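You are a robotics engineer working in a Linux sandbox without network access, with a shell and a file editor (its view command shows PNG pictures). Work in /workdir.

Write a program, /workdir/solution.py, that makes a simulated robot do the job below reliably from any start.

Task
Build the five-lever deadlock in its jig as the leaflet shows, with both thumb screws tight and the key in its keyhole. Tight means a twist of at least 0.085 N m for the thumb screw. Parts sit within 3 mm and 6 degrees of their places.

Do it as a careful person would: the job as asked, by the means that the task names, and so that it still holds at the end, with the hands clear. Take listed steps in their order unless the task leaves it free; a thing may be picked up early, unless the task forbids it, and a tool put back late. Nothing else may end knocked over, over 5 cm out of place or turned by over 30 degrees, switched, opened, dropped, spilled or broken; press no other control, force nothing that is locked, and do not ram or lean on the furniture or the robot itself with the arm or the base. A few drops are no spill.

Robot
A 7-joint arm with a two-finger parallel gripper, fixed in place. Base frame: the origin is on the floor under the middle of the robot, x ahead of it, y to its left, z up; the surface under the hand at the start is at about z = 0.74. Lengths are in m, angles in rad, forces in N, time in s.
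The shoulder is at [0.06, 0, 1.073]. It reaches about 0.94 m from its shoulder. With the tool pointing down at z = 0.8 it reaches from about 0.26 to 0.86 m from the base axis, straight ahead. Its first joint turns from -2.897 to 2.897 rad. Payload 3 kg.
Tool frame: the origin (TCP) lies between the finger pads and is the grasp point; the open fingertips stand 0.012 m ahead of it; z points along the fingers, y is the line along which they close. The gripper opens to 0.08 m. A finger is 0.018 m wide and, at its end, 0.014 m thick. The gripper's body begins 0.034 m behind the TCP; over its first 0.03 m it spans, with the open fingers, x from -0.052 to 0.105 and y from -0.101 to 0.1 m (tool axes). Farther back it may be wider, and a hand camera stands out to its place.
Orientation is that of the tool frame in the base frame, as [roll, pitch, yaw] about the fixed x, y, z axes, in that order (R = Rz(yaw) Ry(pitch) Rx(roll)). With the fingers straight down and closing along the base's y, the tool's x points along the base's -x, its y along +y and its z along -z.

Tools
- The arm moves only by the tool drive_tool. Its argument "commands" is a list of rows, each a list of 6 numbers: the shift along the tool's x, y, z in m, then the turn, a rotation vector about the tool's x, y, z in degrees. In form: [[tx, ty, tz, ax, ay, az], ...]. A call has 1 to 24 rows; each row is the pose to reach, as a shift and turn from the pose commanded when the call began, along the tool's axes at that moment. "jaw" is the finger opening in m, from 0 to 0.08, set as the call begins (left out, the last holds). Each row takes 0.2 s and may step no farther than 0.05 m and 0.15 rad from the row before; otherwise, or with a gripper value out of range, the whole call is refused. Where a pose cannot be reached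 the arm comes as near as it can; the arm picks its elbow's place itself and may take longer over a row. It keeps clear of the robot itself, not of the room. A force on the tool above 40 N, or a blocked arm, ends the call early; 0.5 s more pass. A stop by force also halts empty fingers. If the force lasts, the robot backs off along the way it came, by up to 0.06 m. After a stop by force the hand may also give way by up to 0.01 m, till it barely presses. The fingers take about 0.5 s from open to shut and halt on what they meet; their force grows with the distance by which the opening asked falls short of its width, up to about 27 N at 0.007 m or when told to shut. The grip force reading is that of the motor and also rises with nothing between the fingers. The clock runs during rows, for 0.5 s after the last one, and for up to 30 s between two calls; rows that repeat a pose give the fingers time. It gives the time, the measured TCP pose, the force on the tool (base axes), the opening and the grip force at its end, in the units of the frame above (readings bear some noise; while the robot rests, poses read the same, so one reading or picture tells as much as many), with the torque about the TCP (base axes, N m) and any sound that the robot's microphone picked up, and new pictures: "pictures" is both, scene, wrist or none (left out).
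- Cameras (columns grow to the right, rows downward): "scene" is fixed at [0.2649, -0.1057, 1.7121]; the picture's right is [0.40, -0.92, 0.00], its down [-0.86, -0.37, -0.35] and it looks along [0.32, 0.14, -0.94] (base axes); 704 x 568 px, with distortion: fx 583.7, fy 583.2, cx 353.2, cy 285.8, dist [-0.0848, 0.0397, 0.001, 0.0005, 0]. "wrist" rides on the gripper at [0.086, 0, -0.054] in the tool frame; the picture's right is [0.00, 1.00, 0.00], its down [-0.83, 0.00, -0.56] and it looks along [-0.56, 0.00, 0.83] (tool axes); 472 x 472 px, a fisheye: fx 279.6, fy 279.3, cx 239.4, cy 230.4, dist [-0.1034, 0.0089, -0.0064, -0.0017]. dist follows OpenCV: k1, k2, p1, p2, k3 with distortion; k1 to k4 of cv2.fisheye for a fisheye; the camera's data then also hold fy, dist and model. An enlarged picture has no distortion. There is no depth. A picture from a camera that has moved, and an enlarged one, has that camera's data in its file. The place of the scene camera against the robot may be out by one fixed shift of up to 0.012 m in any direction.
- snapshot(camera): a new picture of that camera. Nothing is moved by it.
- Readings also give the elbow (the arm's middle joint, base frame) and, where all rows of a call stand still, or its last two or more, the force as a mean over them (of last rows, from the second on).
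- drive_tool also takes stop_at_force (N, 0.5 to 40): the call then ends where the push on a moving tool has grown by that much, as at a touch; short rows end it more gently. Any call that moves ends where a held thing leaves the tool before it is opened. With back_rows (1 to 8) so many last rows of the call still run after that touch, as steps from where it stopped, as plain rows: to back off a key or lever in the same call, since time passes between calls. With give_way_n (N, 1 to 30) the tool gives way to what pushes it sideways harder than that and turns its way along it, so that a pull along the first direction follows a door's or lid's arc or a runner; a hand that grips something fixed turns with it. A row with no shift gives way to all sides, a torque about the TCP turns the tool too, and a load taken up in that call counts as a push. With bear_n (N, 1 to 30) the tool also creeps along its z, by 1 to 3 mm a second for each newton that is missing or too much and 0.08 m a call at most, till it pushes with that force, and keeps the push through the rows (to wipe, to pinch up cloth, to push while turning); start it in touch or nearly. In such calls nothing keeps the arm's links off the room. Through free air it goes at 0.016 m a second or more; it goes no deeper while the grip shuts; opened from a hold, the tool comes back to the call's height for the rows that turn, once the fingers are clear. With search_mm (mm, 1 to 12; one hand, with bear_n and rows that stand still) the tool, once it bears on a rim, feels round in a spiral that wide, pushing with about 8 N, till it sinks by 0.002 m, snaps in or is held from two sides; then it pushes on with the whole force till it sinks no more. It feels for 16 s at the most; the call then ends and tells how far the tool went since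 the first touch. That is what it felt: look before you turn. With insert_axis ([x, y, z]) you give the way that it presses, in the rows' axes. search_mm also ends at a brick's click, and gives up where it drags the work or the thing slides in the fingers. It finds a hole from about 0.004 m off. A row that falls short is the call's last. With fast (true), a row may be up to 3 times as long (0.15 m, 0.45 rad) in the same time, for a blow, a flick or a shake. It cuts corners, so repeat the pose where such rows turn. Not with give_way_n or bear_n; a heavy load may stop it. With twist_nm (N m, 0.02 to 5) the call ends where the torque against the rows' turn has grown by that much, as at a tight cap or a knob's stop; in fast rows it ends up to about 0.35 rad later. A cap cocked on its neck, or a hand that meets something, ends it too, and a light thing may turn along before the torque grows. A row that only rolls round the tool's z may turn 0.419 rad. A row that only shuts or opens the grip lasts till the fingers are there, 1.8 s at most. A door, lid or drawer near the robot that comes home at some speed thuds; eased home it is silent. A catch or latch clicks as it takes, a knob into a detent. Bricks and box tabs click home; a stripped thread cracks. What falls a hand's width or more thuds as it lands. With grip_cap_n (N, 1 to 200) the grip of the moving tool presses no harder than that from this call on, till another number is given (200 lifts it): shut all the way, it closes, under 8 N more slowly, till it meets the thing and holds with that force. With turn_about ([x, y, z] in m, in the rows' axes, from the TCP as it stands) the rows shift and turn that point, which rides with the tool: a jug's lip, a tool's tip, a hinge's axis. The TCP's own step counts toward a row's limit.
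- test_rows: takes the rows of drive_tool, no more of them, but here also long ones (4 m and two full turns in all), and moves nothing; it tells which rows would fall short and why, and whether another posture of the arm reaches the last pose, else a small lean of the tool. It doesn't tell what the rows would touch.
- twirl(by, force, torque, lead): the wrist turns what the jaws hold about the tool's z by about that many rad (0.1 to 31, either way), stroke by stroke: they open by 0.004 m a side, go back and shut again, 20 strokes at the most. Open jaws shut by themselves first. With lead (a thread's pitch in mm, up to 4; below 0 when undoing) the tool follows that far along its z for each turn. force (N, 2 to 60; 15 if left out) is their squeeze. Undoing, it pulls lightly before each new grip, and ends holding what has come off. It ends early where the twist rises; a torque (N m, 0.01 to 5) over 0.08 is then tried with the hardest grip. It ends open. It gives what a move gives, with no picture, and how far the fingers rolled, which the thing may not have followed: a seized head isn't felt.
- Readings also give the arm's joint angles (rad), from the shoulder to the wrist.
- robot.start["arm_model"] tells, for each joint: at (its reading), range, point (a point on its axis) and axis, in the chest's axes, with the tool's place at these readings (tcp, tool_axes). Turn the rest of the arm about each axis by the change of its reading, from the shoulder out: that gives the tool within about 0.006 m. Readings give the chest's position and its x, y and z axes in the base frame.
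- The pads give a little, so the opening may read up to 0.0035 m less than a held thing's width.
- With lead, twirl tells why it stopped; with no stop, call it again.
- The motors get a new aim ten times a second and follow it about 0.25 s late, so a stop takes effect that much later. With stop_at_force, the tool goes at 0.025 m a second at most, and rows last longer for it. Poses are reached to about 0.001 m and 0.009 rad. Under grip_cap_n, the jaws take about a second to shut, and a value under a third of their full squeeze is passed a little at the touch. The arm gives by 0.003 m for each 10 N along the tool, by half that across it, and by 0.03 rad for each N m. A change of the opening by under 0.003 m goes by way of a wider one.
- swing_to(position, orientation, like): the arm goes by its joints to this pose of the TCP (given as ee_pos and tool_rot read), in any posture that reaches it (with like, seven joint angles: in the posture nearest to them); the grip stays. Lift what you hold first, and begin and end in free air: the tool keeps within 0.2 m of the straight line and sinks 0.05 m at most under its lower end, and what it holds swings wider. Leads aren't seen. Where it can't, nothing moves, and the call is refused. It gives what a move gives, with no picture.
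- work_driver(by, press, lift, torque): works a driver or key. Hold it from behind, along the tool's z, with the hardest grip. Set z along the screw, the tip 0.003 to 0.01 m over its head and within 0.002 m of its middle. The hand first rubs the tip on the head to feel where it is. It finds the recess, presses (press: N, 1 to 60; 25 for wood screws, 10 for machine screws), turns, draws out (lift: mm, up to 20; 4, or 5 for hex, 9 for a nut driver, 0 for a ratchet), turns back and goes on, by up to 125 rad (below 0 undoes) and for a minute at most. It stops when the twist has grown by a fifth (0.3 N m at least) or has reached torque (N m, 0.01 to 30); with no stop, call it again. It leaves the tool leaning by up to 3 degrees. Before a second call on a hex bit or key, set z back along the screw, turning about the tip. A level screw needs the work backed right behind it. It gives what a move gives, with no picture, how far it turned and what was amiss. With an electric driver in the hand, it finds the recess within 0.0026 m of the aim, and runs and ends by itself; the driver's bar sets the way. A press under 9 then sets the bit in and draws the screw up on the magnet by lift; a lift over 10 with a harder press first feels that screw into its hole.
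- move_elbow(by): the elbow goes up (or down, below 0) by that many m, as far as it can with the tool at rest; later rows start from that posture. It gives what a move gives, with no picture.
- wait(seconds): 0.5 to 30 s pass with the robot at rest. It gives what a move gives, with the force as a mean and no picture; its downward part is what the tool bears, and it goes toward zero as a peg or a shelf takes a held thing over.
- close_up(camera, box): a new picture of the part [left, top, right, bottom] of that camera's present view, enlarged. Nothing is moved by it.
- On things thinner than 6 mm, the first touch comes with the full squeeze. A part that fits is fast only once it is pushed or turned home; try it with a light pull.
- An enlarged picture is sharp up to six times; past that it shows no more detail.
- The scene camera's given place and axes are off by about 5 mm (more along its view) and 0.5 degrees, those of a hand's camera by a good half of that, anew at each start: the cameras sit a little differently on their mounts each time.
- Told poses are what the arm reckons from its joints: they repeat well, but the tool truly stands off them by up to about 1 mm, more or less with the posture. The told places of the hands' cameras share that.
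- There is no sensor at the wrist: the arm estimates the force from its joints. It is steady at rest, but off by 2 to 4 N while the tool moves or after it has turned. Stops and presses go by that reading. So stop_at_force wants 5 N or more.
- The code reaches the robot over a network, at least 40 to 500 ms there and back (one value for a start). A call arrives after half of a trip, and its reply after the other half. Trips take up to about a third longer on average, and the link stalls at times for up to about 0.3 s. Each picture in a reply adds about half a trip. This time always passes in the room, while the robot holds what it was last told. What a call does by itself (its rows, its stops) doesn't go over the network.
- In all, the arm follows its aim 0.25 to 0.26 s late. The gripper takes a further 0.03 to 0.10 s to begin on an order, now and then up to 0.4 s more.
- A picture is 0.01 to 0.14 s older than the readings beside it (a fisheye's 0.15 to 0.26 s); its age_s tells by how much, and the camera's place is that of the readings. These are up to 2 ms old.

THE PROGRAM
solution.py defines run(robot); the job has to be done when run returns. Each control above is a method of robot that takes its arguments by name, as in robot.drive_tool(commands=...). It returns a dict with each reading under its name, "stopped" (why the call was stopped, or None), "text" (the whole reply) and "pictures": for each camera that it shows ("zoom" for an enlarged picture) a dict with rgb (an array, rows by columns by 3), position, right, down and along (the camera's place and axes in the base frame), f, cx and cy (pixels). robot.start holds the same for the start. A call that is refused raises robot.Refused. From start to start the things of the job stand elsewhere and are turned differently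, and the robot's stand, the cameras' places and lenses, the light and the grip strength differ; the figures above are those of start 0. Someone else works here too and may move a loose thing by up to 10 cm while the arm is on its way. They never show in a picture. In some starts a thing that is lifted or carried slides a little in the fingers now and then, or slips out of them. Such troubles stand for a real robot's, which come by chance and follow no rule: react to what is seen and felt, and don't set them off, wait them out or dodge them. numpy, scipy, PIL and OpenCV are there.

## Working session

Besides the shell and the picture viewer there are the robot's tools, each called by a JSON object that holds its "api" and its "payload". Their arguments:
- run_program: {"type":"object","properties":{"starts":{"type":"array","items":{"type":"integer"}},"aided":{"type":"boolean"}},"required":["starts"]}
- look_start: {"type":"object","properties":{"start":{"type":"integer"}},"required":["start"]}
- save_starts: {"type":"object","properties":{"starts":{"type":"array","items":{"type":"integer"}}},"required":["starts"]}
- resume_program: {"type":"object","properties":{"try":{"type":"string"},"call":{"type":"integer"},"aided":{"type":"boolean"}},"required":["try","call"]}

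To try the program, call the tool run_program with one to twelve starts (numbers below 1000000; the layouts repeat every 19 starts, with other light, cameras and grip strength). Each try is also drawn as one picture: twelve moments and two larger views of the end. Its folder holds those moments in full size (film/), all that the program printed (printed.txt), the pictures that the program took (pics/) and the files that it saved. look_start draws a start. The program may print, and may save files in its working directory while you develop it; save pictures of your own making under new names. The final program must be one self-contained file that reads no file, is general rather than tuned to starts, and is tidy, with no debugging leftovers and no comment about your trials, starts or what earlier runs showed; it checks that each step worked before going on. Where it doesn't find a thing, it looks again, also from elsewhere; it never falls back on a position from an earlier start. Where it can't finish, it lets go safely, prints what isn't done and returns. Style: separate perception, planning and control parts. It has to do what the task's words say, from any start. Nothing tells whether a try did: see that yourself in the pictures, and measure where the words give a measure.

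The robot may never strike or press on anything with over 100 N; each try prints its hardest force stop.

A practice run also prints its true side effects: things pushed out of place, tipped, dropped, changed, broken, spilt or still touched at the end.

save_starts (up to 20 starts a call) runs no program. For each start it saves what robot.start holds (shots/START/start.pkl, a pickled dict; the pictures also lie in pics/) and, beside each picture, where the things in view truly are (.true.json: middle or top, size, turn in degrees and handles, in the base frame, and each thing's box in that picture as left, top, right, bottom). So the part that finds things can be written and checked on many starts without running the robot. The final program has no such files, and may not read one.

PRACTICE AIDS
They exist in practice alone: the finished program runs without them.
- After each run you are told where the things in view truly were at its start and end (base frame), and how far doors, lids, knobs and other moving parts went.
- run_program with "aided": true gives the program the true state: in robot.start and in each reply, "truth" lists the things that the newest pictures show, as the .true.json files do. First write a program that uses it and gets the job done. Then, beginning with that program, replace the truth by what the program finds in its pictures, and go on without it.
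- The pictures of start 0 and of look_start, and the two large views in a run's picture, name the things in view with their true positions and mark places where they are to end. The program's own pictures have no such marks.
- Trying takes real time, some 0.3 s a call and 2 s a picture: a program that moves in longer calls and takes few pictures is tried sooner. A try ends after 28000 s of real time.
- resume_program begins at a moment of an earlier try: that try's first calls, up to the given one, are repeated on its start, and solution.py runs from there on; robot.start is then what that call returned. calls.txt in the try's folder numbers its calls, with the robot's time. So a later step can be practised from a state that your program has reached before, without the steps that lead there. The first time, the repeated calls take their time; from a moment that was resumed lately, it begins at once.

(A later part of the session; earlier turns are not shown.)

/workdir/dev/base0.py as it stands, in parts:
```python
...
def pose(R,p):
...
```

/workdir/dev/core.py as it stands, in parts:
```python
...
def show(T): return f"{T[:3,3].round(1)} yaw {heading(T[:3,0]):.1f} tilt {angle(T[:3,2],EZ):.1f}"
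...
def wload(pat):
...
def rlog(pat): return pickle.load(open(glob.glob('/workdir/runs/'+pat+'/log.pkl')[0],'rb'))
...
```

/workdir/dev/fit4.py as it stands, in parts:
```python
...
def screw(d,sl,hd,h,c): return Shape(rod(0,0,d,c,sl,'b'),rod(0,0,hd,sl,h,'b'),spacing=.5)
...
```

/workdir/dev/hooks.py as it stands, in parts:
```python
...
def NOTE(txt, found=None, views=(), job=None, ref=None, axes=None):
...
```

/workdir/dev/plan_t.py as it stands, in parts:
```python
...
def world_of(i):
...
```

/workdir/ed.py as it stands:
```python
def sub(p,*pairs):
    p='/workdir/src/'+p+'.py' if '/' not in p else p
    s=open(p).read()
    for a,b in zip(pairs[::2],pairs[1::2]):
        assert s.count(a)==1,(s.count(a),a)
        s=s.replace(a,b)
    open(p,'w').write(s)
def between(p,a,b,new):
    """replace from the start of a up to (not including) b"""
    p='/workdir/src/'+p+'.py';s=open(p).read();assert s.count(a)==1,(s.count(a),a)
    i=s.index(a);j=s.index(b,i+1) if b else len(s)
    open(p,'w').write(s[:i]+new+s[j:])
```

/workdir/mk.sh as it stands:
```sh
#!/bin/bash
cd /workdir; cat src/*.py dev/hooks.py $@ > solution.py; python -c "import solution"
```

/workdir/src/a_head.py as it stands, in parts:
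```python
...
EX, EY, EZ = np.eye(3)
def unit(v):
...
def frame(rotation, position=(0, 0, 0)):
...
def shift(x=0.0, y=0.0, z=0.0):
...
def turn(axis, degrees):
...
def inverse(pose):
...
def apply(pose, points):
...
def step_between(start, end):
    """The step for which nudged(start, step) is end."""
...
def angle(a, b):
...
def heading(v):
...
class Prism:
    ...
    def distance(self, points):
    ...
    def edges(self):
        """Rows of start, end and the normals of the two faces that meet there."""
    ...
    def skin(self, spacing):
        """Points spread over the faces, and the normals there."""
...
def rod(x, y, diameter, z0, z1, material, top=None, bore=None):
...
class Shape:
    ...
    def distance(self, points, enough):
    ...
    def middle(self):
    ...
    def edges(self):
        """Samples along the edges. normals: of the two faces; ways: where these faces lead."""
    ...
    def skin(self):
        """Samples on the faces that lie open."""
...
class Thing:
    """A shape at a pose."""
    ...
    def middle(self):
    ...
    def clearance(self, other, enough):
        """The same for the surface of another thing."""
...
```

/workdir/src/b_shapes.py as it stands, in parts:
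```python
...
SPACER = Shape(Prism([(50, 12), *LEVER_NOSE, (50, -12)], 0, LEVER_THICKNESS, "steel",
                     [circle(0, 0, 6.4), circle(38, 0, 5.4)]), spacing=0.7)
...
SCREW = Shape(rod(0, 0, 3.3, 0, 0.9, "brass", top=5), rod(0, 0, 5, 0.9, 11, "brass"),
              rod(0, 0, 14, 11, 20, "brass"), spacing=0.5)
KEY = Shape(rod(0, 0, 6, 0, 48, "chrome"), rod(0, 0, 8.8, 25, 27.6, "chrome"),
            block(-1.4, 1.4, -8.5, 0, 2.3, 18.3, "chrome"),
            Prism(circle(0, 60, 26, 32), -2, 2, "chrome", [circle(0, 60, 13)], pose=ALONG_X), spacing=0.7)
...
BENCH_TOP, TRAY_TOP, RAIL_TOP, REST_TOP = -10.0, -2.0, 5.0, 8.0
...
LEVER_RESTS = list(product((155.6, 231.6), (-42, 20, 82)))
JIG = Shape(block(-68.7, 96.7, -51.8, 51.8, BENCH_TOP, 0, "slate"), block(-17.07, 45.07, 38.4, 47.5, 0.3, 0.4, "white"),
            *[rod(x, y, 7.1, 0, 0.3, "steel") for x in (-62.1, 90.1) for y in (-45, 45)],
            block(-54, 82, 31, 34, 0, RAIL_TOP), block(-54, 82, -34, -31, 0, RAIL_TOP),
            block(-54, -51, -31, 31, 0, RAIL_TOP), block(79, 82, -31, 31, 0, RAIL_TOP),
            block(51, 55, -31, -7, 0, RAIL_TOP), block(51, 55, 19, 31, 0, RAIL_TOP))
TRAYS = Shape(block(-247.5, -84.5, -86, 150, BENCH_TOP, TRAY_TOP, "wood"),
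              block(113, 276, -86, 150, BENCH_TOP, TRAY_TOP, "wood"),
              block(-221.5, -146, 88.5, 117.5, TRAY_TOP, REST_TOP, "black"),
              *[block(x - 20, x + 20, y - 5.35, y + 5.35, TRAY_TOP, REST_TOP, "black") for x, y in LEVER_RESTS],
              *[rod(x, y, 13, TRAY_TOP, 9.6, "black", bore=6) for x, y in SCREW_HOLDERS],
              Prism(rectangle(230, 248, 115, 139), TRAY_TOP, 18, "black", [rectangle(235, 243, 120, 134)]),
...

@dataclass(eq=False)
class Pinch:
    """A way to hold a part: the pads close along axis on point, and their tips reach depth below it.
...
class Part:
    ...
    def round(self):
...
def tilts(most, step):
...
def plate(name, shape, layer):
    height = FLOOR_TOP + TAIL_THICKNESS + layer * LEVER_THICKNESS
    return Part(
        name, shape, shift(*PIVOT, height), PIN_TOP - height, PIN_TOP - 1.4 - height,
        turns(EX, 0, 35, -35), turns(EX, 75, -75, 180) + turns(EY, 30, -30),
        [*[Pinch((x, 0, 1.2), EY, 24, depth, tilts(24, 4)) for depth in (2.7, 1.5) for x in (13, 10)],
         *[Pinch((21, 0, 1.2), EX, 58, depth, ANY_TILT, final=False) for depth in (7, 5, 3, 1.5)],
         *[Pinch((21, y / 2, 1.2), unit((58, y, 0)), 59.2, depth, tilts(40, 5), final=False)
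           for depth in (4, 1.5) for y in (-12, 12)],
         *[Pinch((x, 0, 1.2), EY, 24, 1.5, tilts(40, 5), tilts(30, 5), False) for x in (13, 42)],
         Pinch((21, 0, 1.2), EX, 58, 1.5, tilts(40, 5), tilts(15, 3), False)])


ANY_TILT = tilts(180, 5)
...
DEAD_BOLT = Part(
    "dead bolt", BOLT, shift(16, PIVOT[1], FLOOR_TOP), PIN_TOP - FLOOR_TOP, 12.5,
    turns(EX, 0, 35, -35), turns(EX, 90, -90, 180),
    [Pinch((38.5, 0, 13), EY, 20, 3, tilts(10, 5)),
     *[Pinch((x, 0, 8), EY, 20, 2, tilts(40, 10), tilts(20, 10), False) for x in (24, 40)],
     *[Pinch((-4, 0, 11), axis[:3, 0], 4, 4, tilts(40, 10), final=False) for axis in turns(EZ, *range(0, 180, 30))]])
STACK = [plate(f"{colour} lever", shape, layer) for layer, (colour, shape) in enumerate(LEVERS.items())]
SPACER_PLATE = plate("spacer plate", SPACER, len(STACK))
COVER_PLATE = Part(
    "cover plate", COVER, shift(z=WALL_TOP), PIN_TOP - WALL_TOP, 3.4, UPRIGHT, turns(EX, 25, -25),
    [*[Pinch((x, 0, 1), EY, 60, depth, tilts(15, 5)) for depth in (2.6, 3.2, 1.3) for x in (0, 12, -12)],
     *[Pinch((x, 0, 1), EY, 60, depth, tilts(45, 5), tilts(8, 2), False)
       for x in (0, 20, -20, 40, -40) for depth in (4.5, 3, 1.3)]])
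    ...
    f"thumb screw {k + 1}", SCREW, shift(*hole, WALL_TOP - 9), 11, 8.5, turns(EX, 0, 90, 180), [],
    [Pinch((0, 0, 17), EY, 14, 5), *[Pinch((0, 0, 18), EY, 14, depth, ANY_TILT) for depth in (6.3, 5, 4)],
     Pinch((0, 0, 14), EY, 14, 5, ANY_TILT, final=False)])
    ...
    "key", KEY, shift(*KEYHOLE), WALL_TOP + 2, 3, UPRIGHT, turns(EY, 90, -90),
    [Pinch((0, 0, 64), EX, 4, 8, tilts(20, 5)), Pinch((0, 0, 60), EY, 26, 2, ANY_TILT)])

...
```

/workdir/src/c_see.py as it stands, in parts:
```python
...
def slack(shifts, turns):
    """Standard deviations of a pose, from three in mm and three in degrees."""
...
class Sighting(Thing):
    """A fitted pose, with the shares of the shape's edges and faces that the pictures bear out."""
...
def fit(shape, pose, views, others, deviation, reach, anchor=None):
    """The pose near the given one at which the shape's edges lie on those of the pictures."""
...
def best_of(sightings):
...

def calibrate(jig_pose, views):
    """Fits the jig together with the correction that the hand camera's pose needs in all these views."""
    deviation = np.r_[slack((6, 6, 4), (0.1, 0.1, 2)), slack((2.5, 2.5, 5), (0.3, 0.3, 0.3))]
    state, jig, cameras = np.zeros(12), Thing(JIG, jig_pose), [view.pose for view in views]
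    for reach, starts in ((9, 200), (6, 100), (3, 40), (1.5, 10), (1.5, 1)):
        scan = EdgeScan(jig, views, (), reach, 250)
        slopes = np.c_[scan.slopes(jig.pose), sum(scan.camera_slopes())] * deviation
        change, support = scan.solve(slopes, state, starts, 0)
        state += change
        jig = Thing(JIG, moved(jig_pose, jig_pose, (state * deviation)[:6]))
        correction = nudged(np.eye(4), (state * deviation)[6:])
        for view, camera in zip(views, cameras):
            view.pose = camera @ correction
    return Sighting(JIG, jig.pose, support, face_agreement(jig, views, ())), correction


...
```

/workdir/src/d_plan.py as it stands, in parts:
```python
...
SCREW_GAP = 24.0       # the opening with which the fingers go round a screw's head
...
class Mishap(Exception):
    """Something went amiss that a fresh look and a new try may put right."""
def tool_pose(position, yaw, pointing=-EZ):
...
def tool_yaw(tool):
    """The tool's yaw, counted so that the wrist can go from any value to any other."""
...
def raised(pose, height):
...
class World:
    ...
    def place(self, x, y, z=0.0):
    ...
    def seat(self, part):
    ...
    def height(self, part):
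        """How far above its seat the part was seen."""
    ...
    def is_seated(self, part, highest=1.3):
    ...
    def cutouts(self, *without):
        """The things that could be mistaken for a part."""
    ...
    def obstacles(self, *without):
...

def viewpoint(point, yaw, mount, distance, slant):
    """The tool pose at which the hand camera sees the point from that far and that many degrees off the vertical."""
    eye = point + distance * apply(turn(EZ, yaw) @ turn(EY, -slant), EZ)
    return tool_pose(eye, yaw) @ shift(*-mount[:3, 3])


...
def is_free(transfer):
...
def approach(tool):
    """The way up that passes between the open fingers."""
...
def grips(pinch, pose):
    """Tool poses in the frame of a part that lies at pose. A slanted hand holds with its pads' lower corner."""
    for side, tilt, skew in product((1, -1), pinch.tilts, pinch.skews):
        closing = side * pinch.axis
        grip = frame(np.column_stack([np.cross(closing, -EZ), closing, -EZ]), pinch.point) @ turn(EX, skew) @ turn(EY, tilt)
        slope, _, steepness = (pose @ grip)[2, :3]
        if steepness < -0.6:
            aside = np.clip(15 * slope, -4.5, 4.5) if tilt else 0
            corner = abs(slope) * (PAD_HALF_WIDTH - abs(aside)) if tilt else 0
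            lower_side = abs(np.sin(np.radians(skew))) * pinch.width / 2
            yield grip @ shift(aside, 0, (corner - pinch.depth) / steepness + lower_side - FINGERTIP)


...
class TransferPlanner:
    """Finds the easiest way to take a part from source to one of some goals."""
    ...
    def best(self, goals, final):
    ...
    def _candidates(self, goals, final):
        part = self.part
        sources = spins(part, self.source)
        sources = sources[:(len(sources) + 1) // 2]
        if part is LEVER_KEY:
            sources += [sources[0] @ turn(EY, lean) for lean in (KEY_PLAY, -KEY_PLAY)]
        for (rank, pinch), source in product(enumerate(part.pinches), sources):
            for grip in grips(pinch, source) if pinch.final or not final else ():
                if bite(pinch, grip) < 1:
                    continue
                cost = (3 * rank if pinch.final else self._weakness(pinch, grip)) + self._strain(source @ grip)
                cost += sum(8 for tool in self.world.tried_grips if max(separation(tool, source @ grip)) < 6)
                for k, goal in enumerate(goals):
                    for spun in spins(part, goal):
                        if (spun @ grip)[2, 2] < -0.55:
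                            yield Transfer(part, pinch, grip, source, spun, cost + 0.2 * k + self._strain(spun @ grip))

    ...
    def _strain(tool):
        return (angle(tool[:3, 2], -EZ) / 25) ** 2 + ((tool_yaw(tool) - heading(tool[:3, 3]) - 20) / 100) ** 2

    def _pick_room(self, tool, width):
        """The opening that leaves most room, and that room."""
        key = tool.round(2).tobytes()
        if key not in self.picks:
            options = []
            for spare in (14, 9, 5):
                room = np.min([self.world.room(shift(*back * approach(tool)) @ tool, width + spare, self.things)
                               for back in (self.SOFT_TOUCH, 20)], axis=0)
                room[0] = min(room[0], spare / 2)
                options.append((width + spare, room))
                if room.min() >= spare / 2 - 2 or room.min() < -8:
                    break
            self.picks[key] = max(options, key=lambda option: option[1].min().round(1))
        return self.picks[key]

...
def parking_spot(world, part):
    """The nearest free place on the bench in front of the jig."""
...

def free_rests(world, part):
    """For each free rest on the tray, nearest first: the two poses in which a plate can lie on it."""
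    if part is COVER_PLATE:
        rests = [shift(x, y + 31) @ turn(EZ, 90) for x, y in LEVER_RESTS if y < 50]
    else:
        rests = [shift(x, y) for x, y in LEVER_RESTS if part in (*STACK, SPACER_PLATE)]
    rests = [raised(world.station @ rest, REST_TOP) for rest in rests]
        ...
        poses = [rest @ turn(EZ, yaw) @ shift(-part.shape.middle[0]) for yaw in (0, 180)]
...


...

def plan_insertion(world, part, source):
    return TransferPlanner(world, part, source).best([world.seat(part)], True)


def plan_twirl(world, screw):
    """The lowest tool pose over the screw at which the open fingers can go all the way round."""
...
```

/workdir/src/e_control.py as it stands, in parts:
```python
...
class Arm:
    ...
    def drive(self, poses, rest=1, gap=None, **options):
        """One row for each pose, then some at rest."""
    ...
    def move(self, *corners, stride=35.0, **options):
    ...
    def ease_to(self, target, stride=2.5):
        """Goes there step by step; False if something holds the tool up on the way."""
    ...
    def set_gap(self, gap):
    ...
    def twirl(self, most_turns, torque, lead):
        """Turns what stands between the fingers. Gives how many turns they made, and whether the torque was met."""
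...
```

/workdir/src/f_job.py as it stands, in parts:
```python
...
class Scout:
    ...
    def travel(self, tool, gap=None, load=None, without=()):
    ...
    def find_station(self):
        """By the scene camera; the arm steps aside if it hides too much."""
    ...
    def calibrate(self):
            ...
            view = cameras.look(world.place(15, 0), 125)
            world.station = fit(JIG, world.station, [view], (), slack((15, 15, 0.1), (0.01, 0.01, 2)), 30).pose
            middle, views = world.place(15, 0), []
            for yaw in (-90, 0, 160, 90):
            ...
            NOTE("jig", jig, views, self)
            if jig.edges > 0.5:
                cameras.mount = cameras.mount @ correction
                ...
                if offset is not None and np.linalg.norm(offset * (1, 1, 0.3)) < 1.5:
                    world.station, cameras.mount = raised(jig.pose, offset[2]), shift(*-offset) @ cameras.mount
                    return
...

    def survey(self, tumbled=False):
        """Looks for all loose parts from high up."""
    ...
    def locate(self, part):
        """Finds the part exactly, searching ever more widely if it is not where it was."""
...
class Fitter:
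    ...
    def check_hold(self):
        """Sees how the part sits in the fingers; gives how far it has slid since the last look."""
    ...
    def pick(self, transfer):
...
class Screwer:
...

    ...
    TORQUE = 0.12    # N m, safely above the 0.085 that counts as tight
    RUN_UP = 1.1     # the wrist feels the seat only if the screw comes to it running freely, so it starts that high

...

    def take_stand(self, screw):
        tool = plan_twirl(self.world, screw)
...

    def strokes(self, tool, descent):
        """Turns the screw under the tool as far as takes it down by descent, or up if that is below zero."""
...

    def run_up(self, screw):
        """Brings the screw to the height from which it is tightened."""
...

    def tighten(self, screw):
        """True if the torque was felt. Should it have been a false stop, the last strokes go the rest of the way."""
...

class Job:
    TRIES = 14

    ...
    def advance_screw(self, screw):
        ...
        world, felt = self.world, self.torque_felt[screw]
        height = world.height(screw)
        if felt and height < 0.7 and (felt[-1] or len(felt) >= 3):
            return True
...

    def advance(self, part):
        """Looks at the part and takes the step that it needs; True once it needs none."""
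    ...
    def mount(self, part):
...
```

View /workdir/pics/a.png

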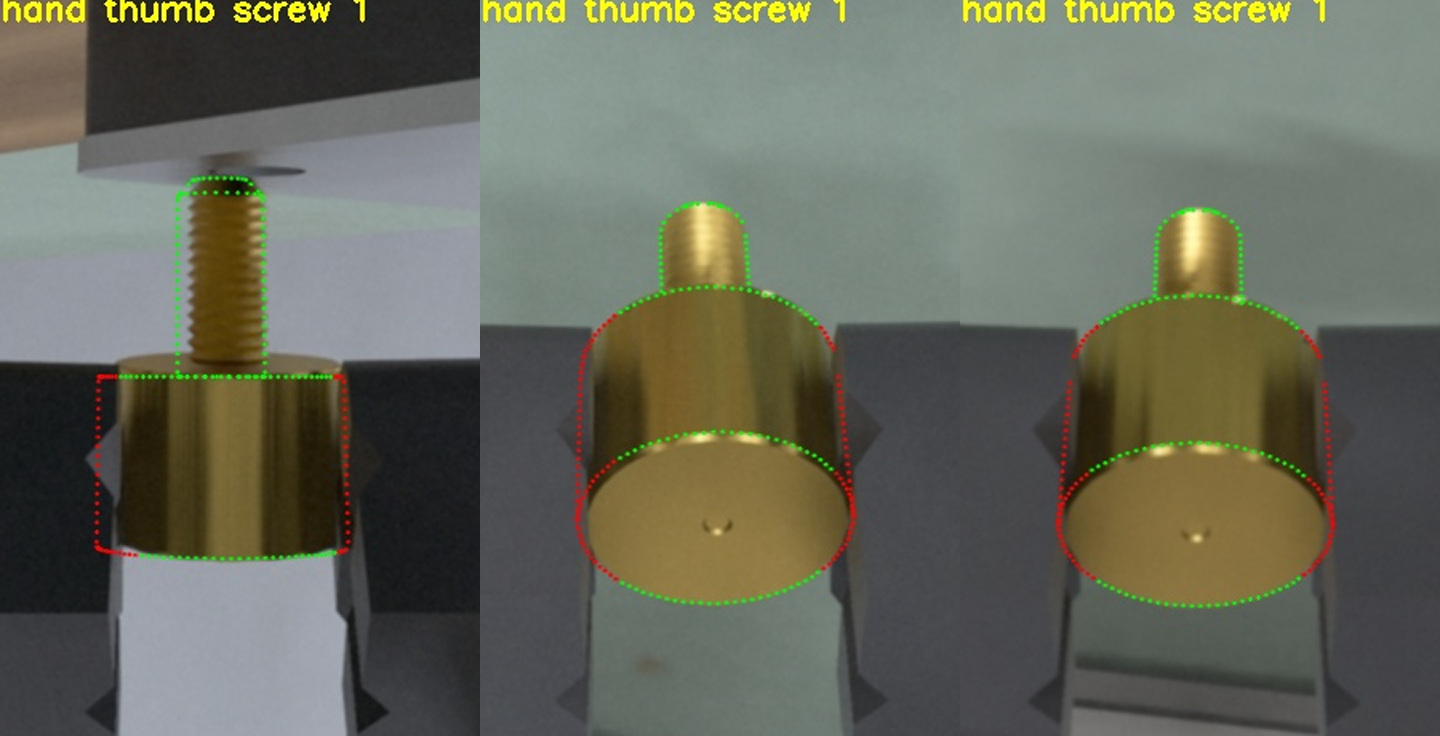

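```bash
cd /workdir && grep "dead bolt" runs/020_start2/notes.txt | cut -c1-100 | head -5;  grep "dead bolt" runs/020_start8/notes.txt | cut -c1-100| head -4; grep -A4 PLAN runs/020_start14/notes.txt | grep -v "hover\|MISH\|^--\|inspect" | cut -c1-120 | head -12; python mont.py pics/a.png 3 440 runs/020_start14/n052_[01].jpg runs/020_start17/n069_[01].jpg $(ls runs/020_start2/n$(printf %03d $(grep "survey dead" runs/020_start2/notes.txt | head -1 | cut -d' ' -f1))_0.jpg) $(ls runs/020_start8/n$(printf %03d $(grep "survey dead" runs/020_start8/notes.txt | head -1 | cut -d' ' -f1))_0.jpg)
```

```text
10 c32 survey dead bolt e0.69 f0.97 [-55.8 169.9 -10.2] y14.1 t1.5
40 c113 around dead bolt e0.64 f0.92 [-55.3 169.4 -9.4] y14.1 t1.8
47 c125 survey dead bolt e0.67 f0.97 [-55.6 170.7 -10.1] y14.3 t1.5
58 c137 survey dead bolt e0.68 f0.97 [-55.4 170.3 -10.1] y14.5 t1.4
10 c32 survey dead bolt e0.64 f0.95 [-51.1 143.5 -5.5] y-137.7 t6.8
48 c157 around dead bolt e0.67 f0.96 [-51.3 143.9 -6.4] y-137.8 t7.6
55 c169 survey dead bolt e0.64 f0.95 [-51.5 143.8 -6.4] y-137.8 t6.7
66 c181 survey dead bolt e0.65 f0.95 [-51.1 143.8 -6.] y-137.8 t6.9
18 c40 PLAN dead bolt to [75. -180. -10.] p0 cost1 o14 f0.0 t5/5 y-25/45
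20 c52 gripped err[0.2 -0.2 0.2][-0. 0.2 -0.2] F[0.2 -2.2 0.9] gap 19.6
21 c53 STOPPED drive_tool stopped in row 4: the force on the tool passed its limit at 40 N (the F[-1.2, -1.0, 0.7]
25 c63 PLAN dead bolt to [75. -180. -10.] p0 cost1 o14 f0.0 t5/5 y-25/45
27 c75 gripped err[-0. -0. -0.2][-0.2 0.3 -0.1] F[-1.9 -1.8 2.2] gap 19.6
28 c76 STOPPED drive_tool stopped in row 4: the force on the tool passed its limit at 40 N (the F[-1.3, 0.9, 1.0]
32 c86 PLAN dead bolt to [75. -180. -10.] p0 cost2 o14 f0.0 t0/0 y154/-45
34 c99 gripped err[0.1 -0.1 -0.2][-0.1 -0.2 0.] F[1.2 -3.3 7.1] gap 19.8
35 c100 STOPPED drive_tool stopped in row 5: the held thing left the tool; the commanded pose is F[-0.1, -1.8, 4.8]
39 c113 PLAN dead bolt to [75. -180. -10.] p0 cost3 o14 f0.0 t10/10 y153/-45
41 c126 gripped err[0.3 -0.2 -0.1][0.2 -0. -0.1] F[0.4 -3.8 7.8] gap 19.6
42 c127 STOPPED drive_tool stopped in row 6: the held thing left the tool; the commanded pose is F[-2.0, -1.4, 6.1]
```

View /workdir/pics/a.png

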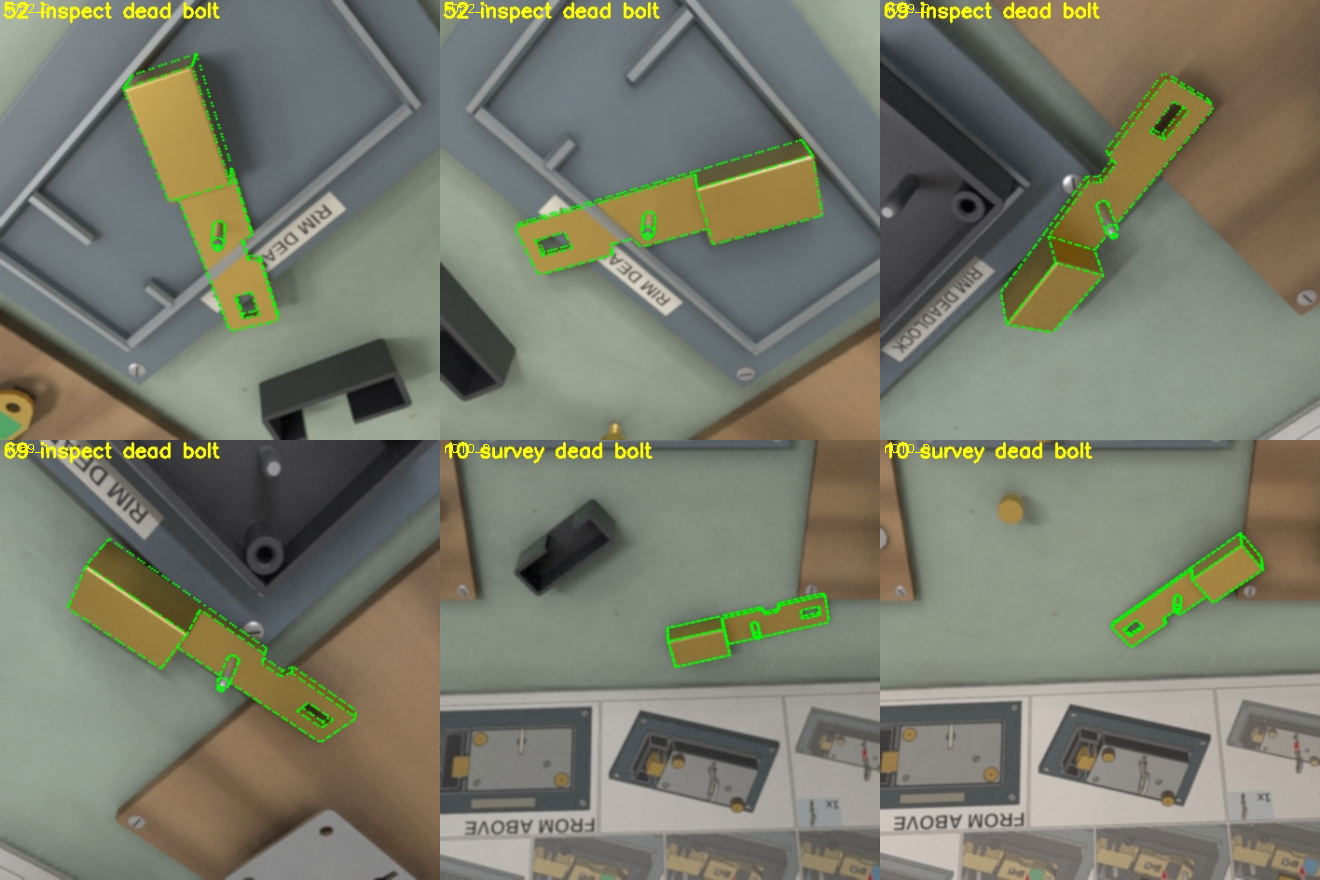

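```bash
cd /workdir/dev; tail -5 ../runs/020_start1/notes.txt | cut -c1-120;  grep "PLAN dead\|MISH\|STOP" ../runs/020_start17/notes.txt | head -6| cut -c1-100; cat > t.py <<'X'
from plan_t import *
for i in range(19):
    w=world_of(i)
    for p,s in w.sightings.items():
        pts=apply(s.pose,np.r_[s.shape.skin.point,s.shape.edges.point])
        for nm,t in [('jig',Thing(JIG,w.station)),('tray',Thing(TRAYS,w.station))]+[(q.name,o) for q,o in w.sightings.items() if q is not p]:
            d=t.distance(pts,5)
            if d<-1.0: print(i,p.name,nm,round(d,1),show(inverse(w.station)@s.pose))
st,L=rlog('020_start17');N={int(l.split()[0]):int(l.split()[1][1:]) for l in open('../runs/020_start17/notes.txt')}
w,_=wload('020_start17/w*');Ji=inverse(w.station)
for n,kw,r in L[N[79]:N[80]+1]: print(apply(Ji,1000*np.array(r['ee_pos'])).round(1),(1000*np.array(kw['commands'][-1][:3])).round(1),r['contact_force'],r['finger_gap'])
X
python t.py
```

```text
116 c350 MISHAP the hand cannot get at the black lever
117 c355 inspect black lever e0.81 f1.00 [212.1 -77.1 -0.1] y7.9 t179.1
118 c355 MISHAP the hand cannot get at the black lever
119 c360 inspect black lever e0.82 f1.00 [212. -77.3 0.3] y8.0 t179.3
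120 c360 MISHAP the hand cannot get at the black lever
37 c110 MISHAP the bolt keep is no longer where it was
58 c190 PLAN dead bolt to [-25. -160. -10.] p4 cost9 o14 f0.0 t20/20 y35/30
60 c196 MISHAP the fingers cannot get at the dead bolt
62 c201 PLAN dead bolt to [-25. -160. -10.] p3 cost11 o14 f0.0 t12/20 y8/0
64 c208 MISHAP the fingers cannot get at the dead bolt
66 c213 PLAN dead bolt to [-25. -160. -10.] p8 cost11 o14 f0.0 t12/20 y-19/15
2 dead bolt tray -1.4 [-55.8 171.  -10.6] yaw 15.1 tilt 0.7
14 dead bolt jig -1.9 [16.3 18.4 -0.9] yaw -114.6 tilt 2.4
18 dead bolt jig -1.7 [52.  64.4 -0.5] yaw 117.7 tilt 2.2
[-57.6  65.5  37.4] [ 0.8 -0.   9.9] [1.3, 0.5, -5.2] 0.0177
[-58.1  64.4  34.1] [0.3 0.  3.5] [0.6, 2.2, -6.9] 0.0177
[-59.2  64.2  30.1] [ 0.1 -0.1  3.6] [1.0, 2.5, -7.1] 0.0177
[-59.9  64.4  28.1] [0.3 0.  3.3] [2.6, 0.5, -3.6] 0.018
[-59.9  64.4  28. ] [0.7 0.1 4. ] [2.5, -0.4, 3.3] 0.0174
[-55.4  67.3  46.7] [ -2.2   0.  -24.9] [3.3, 2.2, -5.3] 0.0177
```

```bash
cd /workdir && grep -h "offset" runs/0{19,20}*/notes.txt | cut -d' ' -f4- | tr '\n' ';'; grep -h " jig e" runs/0{19,20}*/notes.txt | cut -d' ' -f4,5 | tr '\n' ';'; echo; grep -B1 "left the tool" runs/020*/notes.txt | grep -v "left the\|start14\|^--" | cut -c6-80; python - <<'X'
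from ed import *
sub('b_shapes', 'rod(0, 0, 14, 11, 20, "brass")', 'rod(0, 0, 14, 11, 21, "brass")',
'Pinch((0, 0, 18), EY, 14, depth', 'Pinch((0, 0, 18.5), EY, 14, depth',
'Pinch((0, 0, 60), EY, 26, 2, ANY_TILT)]', '*[Pinch((0, 0, 60), EY, 26, depth, ANY_TILT) for depth in (5, 3)]]',
'turns(EX, 75, -75, 180) + turns(EY, 30, -30),', 'turns(EY, 30, -30) + turns(EX, 75, -75, *[180] * (shape is not SPACER)),',
'''         *[Pinch((x, 0, 1.2), EY, 24, 1.5, tilts(40, 5)''', '''         *[Pinch((x, 0, 1.2), EY, 24, depth, ANY_TILT, final=False) for x in (10,) for depth in (7, 5, 1.5)],
         *[Pinch((x, 0, 1.2), EY, 24, 1.5, tilts(40, 5)''',
'59.2, depth, tilts(40, 5), final=False)', '59.2, depth, ANY_TILT, final=False)',
'turns(EZ, *range(0, 180, 30))', 'turns(EZ, *range(0, 180, 15))')
sub('b_shapes', 'Pinch((x, 0, 1.2), EY, 24, depth, ANY_TILT, final=False) for x in (10,) for', 'Pinch((10, 0, 1.2), EY, 24, depth, ANY_TILT, final=False) for')
sub('d_plan', '(spun @ grip)[2, 2] < -0.55', '(spun @ grip)[2, 2] < -0.3', 'if steepness < -0.6:', 'if steepness < -0.55:',
'''        return (angle(tool[:3, 2], -EZ) / 25) ** 2 + ((tool_yaw(tool) - heading(tool[:3, 3]) - 20) / 100) ** 2
''', '''        """Grows with the hand's lean, with the wrist's roll, and as the hand camera sinks toward the bench."""
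        roll = tool_yaw(tool) - heading(tool[:3, 3]) - 20
        return (angle(tool[:3, 2], -EZ) / 25) ** 2 + (roll / 100) ** 2 + 40 * min(tool[2, 0], 0) ** 4
''',
'''                room = np.min([self.world.room(shift(*back * approach(tool)) @ tool, width + spare, self.things)
                               for back in (self.SOFT_TOUCH, 20)], axis=0)
                room[0] = min(room[0], spare / 2)
''', '''                things = [*self.things, Thing(self.part.shape, self.source)]
                *room, own = np.min([self.world.room(shift(*back * approach(tool)) @ tool, width + spare, things)
                                     for back in (self.SOFT_TOUCH, 20)], axis=0)
                room = np.array([min(room[0], own), *room[1:]])
''')
between('d_plan', 'def viewpoint(', '@dataclass(eq=False)\nclass Transfer', '''def viewpoint(point, yaw, mount, distance, slant, lean=0):
    """The tool pose at which the hand camera sees the point from that far and slant degrees off the vertical.

    The fingers point away from the robot by lean degrees, which lengthens the reach.
    """
    eye = point + distance * apply(turn(EZ, yaw) @ turn(EY, -slant), EZ)
    return tool_pose(eye, yaw, apply(turn(EZ, heading(point)) @ turn(EY, -lean), -EZ)) @ shift(*-mount[:3, 3])


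def plan_views(world, point, mount, turned, distance):
    """Two free tool poses from which the hand camera sees the point from different sides."""
    stances = (0, 27, 0), (40, 27, 0), (0, 32, 10), (20, 40, 18), (100, 27, 0), (40, 48, 26), (100, 48, 26)
    things, tools = world.obstacles(), []
    for side in (-1, 1):
        options = (viewpoint(point, world.facing + swerve + side * 45, mount, distance + back, slant, lean)
                   for back, slant, lean in stances for swerve in (turned, turned / 2, 0, -side * 20))
        tools += [next((tool for tool in options if world.room(tool, 80, things).min() >= world.AMPLE), None)]
    return [tool for tool in tools if tool is not None]


''')
between('d_plan', 'def free_rests(', 'def plan_insertion', '''def free_rests(world, part, upside_down):
    """For each free rest on the tray, nearest first: the two poses in which a plate can lie on it."""
    if part is COVER_PLATE:
        rests = [shift(x, y + 31) @ turn(EZ, 90) for x, y in LEVER_RESTS if y < 50]
    else:
        rests = [shift(x, y) for x, y in LEVER_RESTS if part in (*STACK, SPACER_PLATE)]
    attitude = turn(EX, 180 * upside_down) @ shift(-part.shape.middle[0])
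    rests = [raised(world.station @ rest, REST_TOP - Thing(part.shape, attitude).bottom) for rest in rests]
    for rest in sorted(rests, key=lambda rest: np.linalg.norm(rest[:3, 3] - world.sightings[part].middle)):
        poses = [rest @ turn(EZ, yaw) @ attitude for yaw in (0, 180)]
        if all(other.clearance(Thing(part.shape, pose), 4) >= 4 for other in world.cutouts(part) for pose in poses):
            yield poses


def bench_poses(world, part, spot, tilt):
    """Poses at this spot in which the part is righted but for that tilt, from which it can topple into place."""
    seen, poses = world.sightings[part], []
    axes = [unit(np.cross(seen.pose[:3, 2], EZ))]
    if seen.tilt > 150:
        axes = [sign * seen.pose[:3, k] for k in (0, 1) for sign in (1, -1)]
    for axis, yaw in product(axes, (0, 45, -45, 90, -90, 135, -135, 180)):
        attitude = turn(EZ, yaw) @ turn(axis, seen.tilt - tilt) @ frame(seen.pose[:3, :3]) @ shift(*-part.shape.middle)
        poses.append(raised(shift(*spot) @ attitude, -Thing(part.shape, attitude).bottom))
    return poses


def plan_parking(world, part, wanted_next):
    """A transfer to a rest or to the free bench; the part is righted as far as the hand can do it in one go."""
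    seen = world.sightings[part]
    planner = TransferPlanner(world, part, seen.pose)

    def onto_rest(upside_down):
        for goals in free_rests(world, part, upside_down):
            far = np.linalg.norm(apply(goals[0], part.shape.middle) - seen.middle) > (20 if upside_down else 90)
            transfer = planner.best(goals, False) if far or wanted_next and not upside_down else None
            if is_free(transfer) and transfer.fall < 3:
                if upside_down or is_free(plan_insertion(world, part, transfer.goal)):
                    return transfer
        return None

    def onto_bench(*tilts_left):
        spot = parking_spot(world, part)
        for tilt in (tilt for tilt in tilts_left if tilt < seen.tilt + 15):
            goals = bench_poses(world, part, spot, tilt)
            if wanted_next and tilt == 90:
                goals = [goal for goal in goals if plan_insertion(world, part, goal)] or goals
            transfer = planner.best(goals, False)
            if transfer:
                return transfer
        return None

    if part.shape in (SCREW, KEY):
        return onto_bench(*[0] * part.round, 90, 110)
    return ((onto_rest(False) if seen.tilt < 80 else None) or onto_bench(0, 12, 30, 55, 70, 80)
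            or (onto_rest(True) if seen.tilt > 100 else None) or onto_bench(90))


''')
sub('f_job', '''            world.station = fit(JIG, world.station, [view], (), slack((15, 15, 0.1), (0.01, 0.01, 2)), 30).pose
''', '''            world.station = find_jig(view, world.station)
''',
'if jig.edges > 0.5:', 'if jig.edges > 0.55 and jig.faces > 0.7:',
'world.station, cameras.mount = raised(jig.pose, offset[2]), shift(*-offset) @ cameras.mount', 'world.station, cameras.mount = raised(jig.pose, offset[2]), shift(z=-offset[2]) @ cameras.mount')
sub('c_see', 'def calibrate(jig_pose, views):', '''def find_jig(view, rough):
    """The jig's pose, from one that may be out by some centimetres."""
    starts = [rough @ shift(x, y) for x, y in product((0, -11, 11, -22, 22), repeat=2)]
    return best_of(fit(JIG, start, [view], (), slack((6, 6, 2), (0.01, 0.01, 2)), 10) for start in starts).pose


def calibrate(jig_pose, views):''')
between('f_job', '    def take_stand(self, screw):', '    def strokes(', '')
between('f_job', '    def run_up(self, screw):', 'class Job:', '''    def tighten(self, screw, height):
        """Turns the screw down from that height above its seat. True if the torque was felt.

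        Should that have been a false stop, the last strokes go the rest of the way, till the fingers slip.
        """
        arm, tool = self.arm, plan_twirl(self.world, screw)
        self.travel(raised(tool, 18), gap=SCREW_GAP)
        if not arm.ease_to(tool, 4):
            raise Mishap(f"the fingers cannot get at the {screw.name}")
        self.strokes(tool, height - self.RUN_UP)
        turns, felt = arm.twirl(3, self.TORQUE, self.PITCH)
        NOTE(f"twirl h{height:.2f} {turns * self.PITCH:.2f} {felt}", None, [], self, tool)
        arm.move(raised(arm.aim, 12), raised(tool, 12), gap=SCREW_GAP, stride=6)
        if arm.ease_to(tool, 4):
            self.strokes(tool, max(self.RUN_UP - turns * self.PITCH, 0) + 0.3)
        arm.move(raised(tool, 25), stride=8, rest=0)
        return felt


''')
sub('f_job', 'RUN_UP = 1.1 ', 'RUN_UP = 1.2 ')
between('f_job', '        height = world.height(screw)\n', '    def advance(self, part):', '''        down = bool(felt) and world.is_seated(screw)
        if down and (felt[-1] or len(felt) >= 3):
            return True
        felt.append(self.screwer.tighten(screw, 0.4 if down else world.height(screw)))
        world.sightings[screw] = Sighting(SCREW, world.seat(screw))
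        return False

''')
X
cat > dev/x4.py <<'X'

def _b(self):
    self.scout.find_station(); self.scout.calibrate(); self.scout.survey()
    self.scout.locate(DEAD_BOLT)
    w, arm, F = self.world, self.arm, self.fitter
    tr = plan_parking(w, DEAD_BOLT, False)
    mv = arm.move
    def stop(*a, **k):
        if k.get('stride') == 6: raise StopIteration
        mv(*a, **k)
    arm.move = stop
    try: F.pick(tr)
    except StopIteration: pass
    arm.move = mv
    B = arm.pose @ F.held.pose; L = inverse(w.station) @ B
    s = (32.5 - L[1, 3]) / L[1, 0]; X = B @ shift(s); T0 = arm.pose; F0 = arm.force
    def go(pull, yaw, up=0, pitch=0):
        try: arm.drive([X @ shift(pull, 0, up) @ turn(EZ, yaw) @ turn(EY, -pitch) @ inverse(X) @ T0], rest=2)
        except Mishap as m: NOTE(str(m)[:50]); return False
        arm.aim = X @ shift(pull, 0, up) @ turn(EZ, yaw) @ turn(EY, -pitch) @ inverse(X) @ T0
        d = step_between(np.eye(4), inverse(X) @ arm.pose @ inverse(T0) @ X); f = (arm.force - F0) @ X[:3, :3]
        NOTE(f"X {pull} {yaw} -> {d[:3]} {np.degrees(d[5]):.1f} F{f} M{_LOG[-1][2]['wrist_torque'][2]} g{arm.gap:.1f}")
        return np.linalg.norm(f) < 24
    for p in range(1, 9):
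        if not go(p, 0): break
    go(0, 0); F.check_hold()
    for sign in (1, -1):
        for y in range(1, 9):
            if not go(0, sign * y): break
        go(0, 0); F.check_hold()
    for k in range(10):
        go(3, 4 * (-1) ** k)
    go(0, 0); F.check_hold()
    arm.set_gap(30); arm.move(raised(arm.aim, 30))
Job.build = _b
X
./mk.sh dev/x4.py
```

```text
[-0.7 -0.3 0.2] z 750.3;[-0.4 0.3 -0.1] z 749.8;[-0.1 -0.1 0.2] z 750.5;[-0.3 0.2 0.2] z 749.7;[-0.2 -0.3 0.4] z 750.3;[-0.1 -0.2 0.1] z 750.0;[0. 0.1 0.5] z 750.5;[-0. 0.2 0.4] z 750.1;[-1. 0.1 0.9] z 750.2;[-0.1 -0.2 0.3] z 750.4;[-0.3 -0. -0.] z 750.7;[0. 0.5 0.3] z 750.4;[-0.3 0.2 0.1] z 750.2;[-0.5 0.3 0.5] z 750.5;[-0.5 -0.4 0.6] z 750.5;e0.72 f0.89;e0.72 f0.93;e0.71 f0.93;e0.72 f0.93;e0.72 f0.93;e0.69 f0.79;e0.73 f0.91;e0.66 f0.90;e0.69 f0.91;e0.69 f0.93;e0.78 f0.91;e0.69 f0.91;e0.51 f0.75;e0.70 f0.92;e0.73 f0.91;
020_start1/notes.txt-20 c50 in hand lock case e0.57 f0.91 d[-0. -0.1 -0.][0
020_start1/notes.txt-39 c108 in hand bolt keep e0.66 f0.88 d[0.2 0.4 -0.][0
020_start1/notes.txt-106 c325 in hand black lever e0.82 f0.97 d[0.4 0.3 -1.
020_start12/notes.txt-183 c545 in hand thumb screw 1 e0.52 f0.91 d[-3.9 -0.
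020_start4/notes.txt-103 c324 in hand black lever e0.82 f0.90 d[0.6 -0. 0.]
020_start9/notes.txt-232 c756 in hand thumb screw 1 e0.61 f0.84 d[4.3 -0.4 
```

{"api": "run_program", "payload": {"starts": [14,18]}}

```text
start 14: the program ran to its end; ended at 154 s after 92 calls; force stops 0; side effects: none; picture: runs/021_start14/film.png
truly, at the start (base frame, m): lock case middle [0.331, 0.535, 0.76], turned -174.0 degrees; bolt keep middle [0.621, 0.538, 0.75], turned -152.0 degrees; dead bolt middle [0.536, 0.488, 0.758], turned -160.0 degrees; red lever middle [0.691, 0.339, 0.759], turned -45.0 degrees; white lever middle [0.586, 0.356, 0.759], turned -46.0 degrees; blue lever middle [0.73, 0.381, 0.759], turned -43.0 degrees; black lever middle [0.647, 0.295, 0.759], turned -45.0 degrees; green lever middle [0.635, 0.389, 0.759], turned -49.0 degrees; spacer plate middle [0.678, 0.436, 0.759], turned -50.0 degrees; cover plate middle [0.454, 0.689, 0.759], turned -45.0 degrees; lever key middle [0.773, 0.41, 0.784], turned -45.0 degrees; thumb screw middle [0.557, 0.606, 0.75], turned -71.0 degrees; thumb screw middle [0.406, 0.411, 0.75], turned -53.0 degrees; detent ring middle [0.621, 0.123, 0.752], turned -45.0 degrees; contact rotor middle [0.66, 0.084, 0.757], turned -45.0 degrees; face cap middle [0.679, 0.164, 0.753], turned -45.0 degrees
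truly, at the end (base frame, m): lock case middle [0.331, 0.535, 0.76], turned -174.0 degrees; bolt keep middle [0.621, 0.538, 0.75], turned -152.0 degrees; dead bolt middle [0.535, 0.488, 0.758], turned -164.0 degrees; red lever middle [0.691, 0.339, 0.759], turned -45.0 degrees; white lever middle [0.586, 0.356, 0.759], turned -46.0 degrees; blue lever middle [0.73, 0.381, 0.759], turned -43.0 degrees; black lever middle [0.647, 0.295, 0.759], turned -45.0 degrees; green lever middle [0.635, 0.389, 0.759], turned -49.0 degrees; spacer plate middle [0.678, 0.436, 0.759], turned -50.0 degrees; cover plate middle [0.454, 0.689, 0.759], turned -45.0 degrees; lever key middle [0.773, 0.41, 0.784], turned -45.0 degrees; thumb screw middle [0.557, 0.606, 0.75], turned -71.0 degrees; thumb screw middle [0.406, 0.411, 0.75], turned -53.0 degrees; rivet middle [0.269, 0.687, 0.765], turned -45.0 degrees; rivet middle [0.303, 0.721, 0.765], turned -45.0 degrees; deadlock leaflet middle [0.788, 0.628, 0.873], turned -43.0 degrees
Not fitted: lock case, bolt keep, dead bolt, red lever, white lever, blue lever, black lever, green lever, spacer plate, cover plate, thumb screw 1, thumb screw 2, key.
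sim 154 s, cpu 23 s, 92 calls

start 18: the program ran to its end; ended at 178 s after 92 calls; force stops 0; side effects: none; picture: runs/021_start18/film.png
truly, at the start (base frame, m): lock case middle [0.476, 0.014, 0.753], turned -37.0 degrees; bolt keep middle [0.45, -0.086, 0.75], turned -8.0 degrees; dead bolt middle [0.67, -0.071, 0.758], turned 28.0 degrees; red lever middle [0.628, -0.249, 0.759], turned -90.0 degrees; white lever middle [0.563, -0.174, 0.759], turned -87.0 degrees; blue lever middle [0.69, -0.249, 0.759], turned -90.0 degrees; black lever middle [0.566, -0.249, 0.759], turned -90.0 degrees; green lever middle [0.625, -0.165, 0.759], turned -75.0 degrees; spacer plate middle [0.685, -0.17, 0.759], turned -94.0 degrees; cover plate middle [0.698, 0.163, 0.759], turned -88.0 degrees; lever key middle [0.736, -0.257, 0.784], turned -90.0 degrees; thumb screw middle [0.583, 0.05, 0.761], turned -180.0 degrees; thumb screw middle [0.654, 0.076, 0.758], turned 151.0 degrees; locking bar middle [0.576, 0.343, 0.76], turned -90.0 degrees
truly, at the end (base frame, m): lock case middle [0.476, 0.014, 0.753], turned -37.0 degrees; bolt keep middle [0.45, -0.086, 0.75], turned -8.0 degrees; dead bolt middle [0.672, -0.071, 0.758], turned 27.0 degrees; red lever middle [0.628, -0.249, 0.759], turned -90.0 degrees; white lever middle [0.563, -0.174, 0.759], turned -87.0 degrees; blue lever middle [0.69, -0.249, 0.759], turned -90.0 degrees; black lever middle [0.566, -0.249, 0.759], turned -90.0 degrees; green lever middle [0.625, -0.165, 0.759], turned -75.0 degrees; spacer plate middle [0.685, -0.17, 0.759], turned -94.0 degrees; cover plate middle [0.698, 0.163, 0.759], turned -88.0 degrees; lever key middle [0.736, -0.257, 0.784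], turned -90.0 degrees; thumb screw middle [0.583, 0.05, 0.761], turned -180.0 degrees; thumb screw middle [0.654, 0.076, 0.758], turned 151.0 degrees; deadlock leaflet middle [0.914, 0.017, 0.873], turned -93.0 degrees; rivet middle [0.624, 0.295, 0.765], turned -90.0 degrees; face cap middle [0.496, -0.364, 0.753], turned -90.0 degrees
Not fitted: lock case, bolt keep, dead bolt, red lever, white lever, blue lever, black lever, green lever, spacer plate, cover plate, thumb screw 1, thumb screw 2, key.
sim 177 s, cpu 23 s, 92 calls
```

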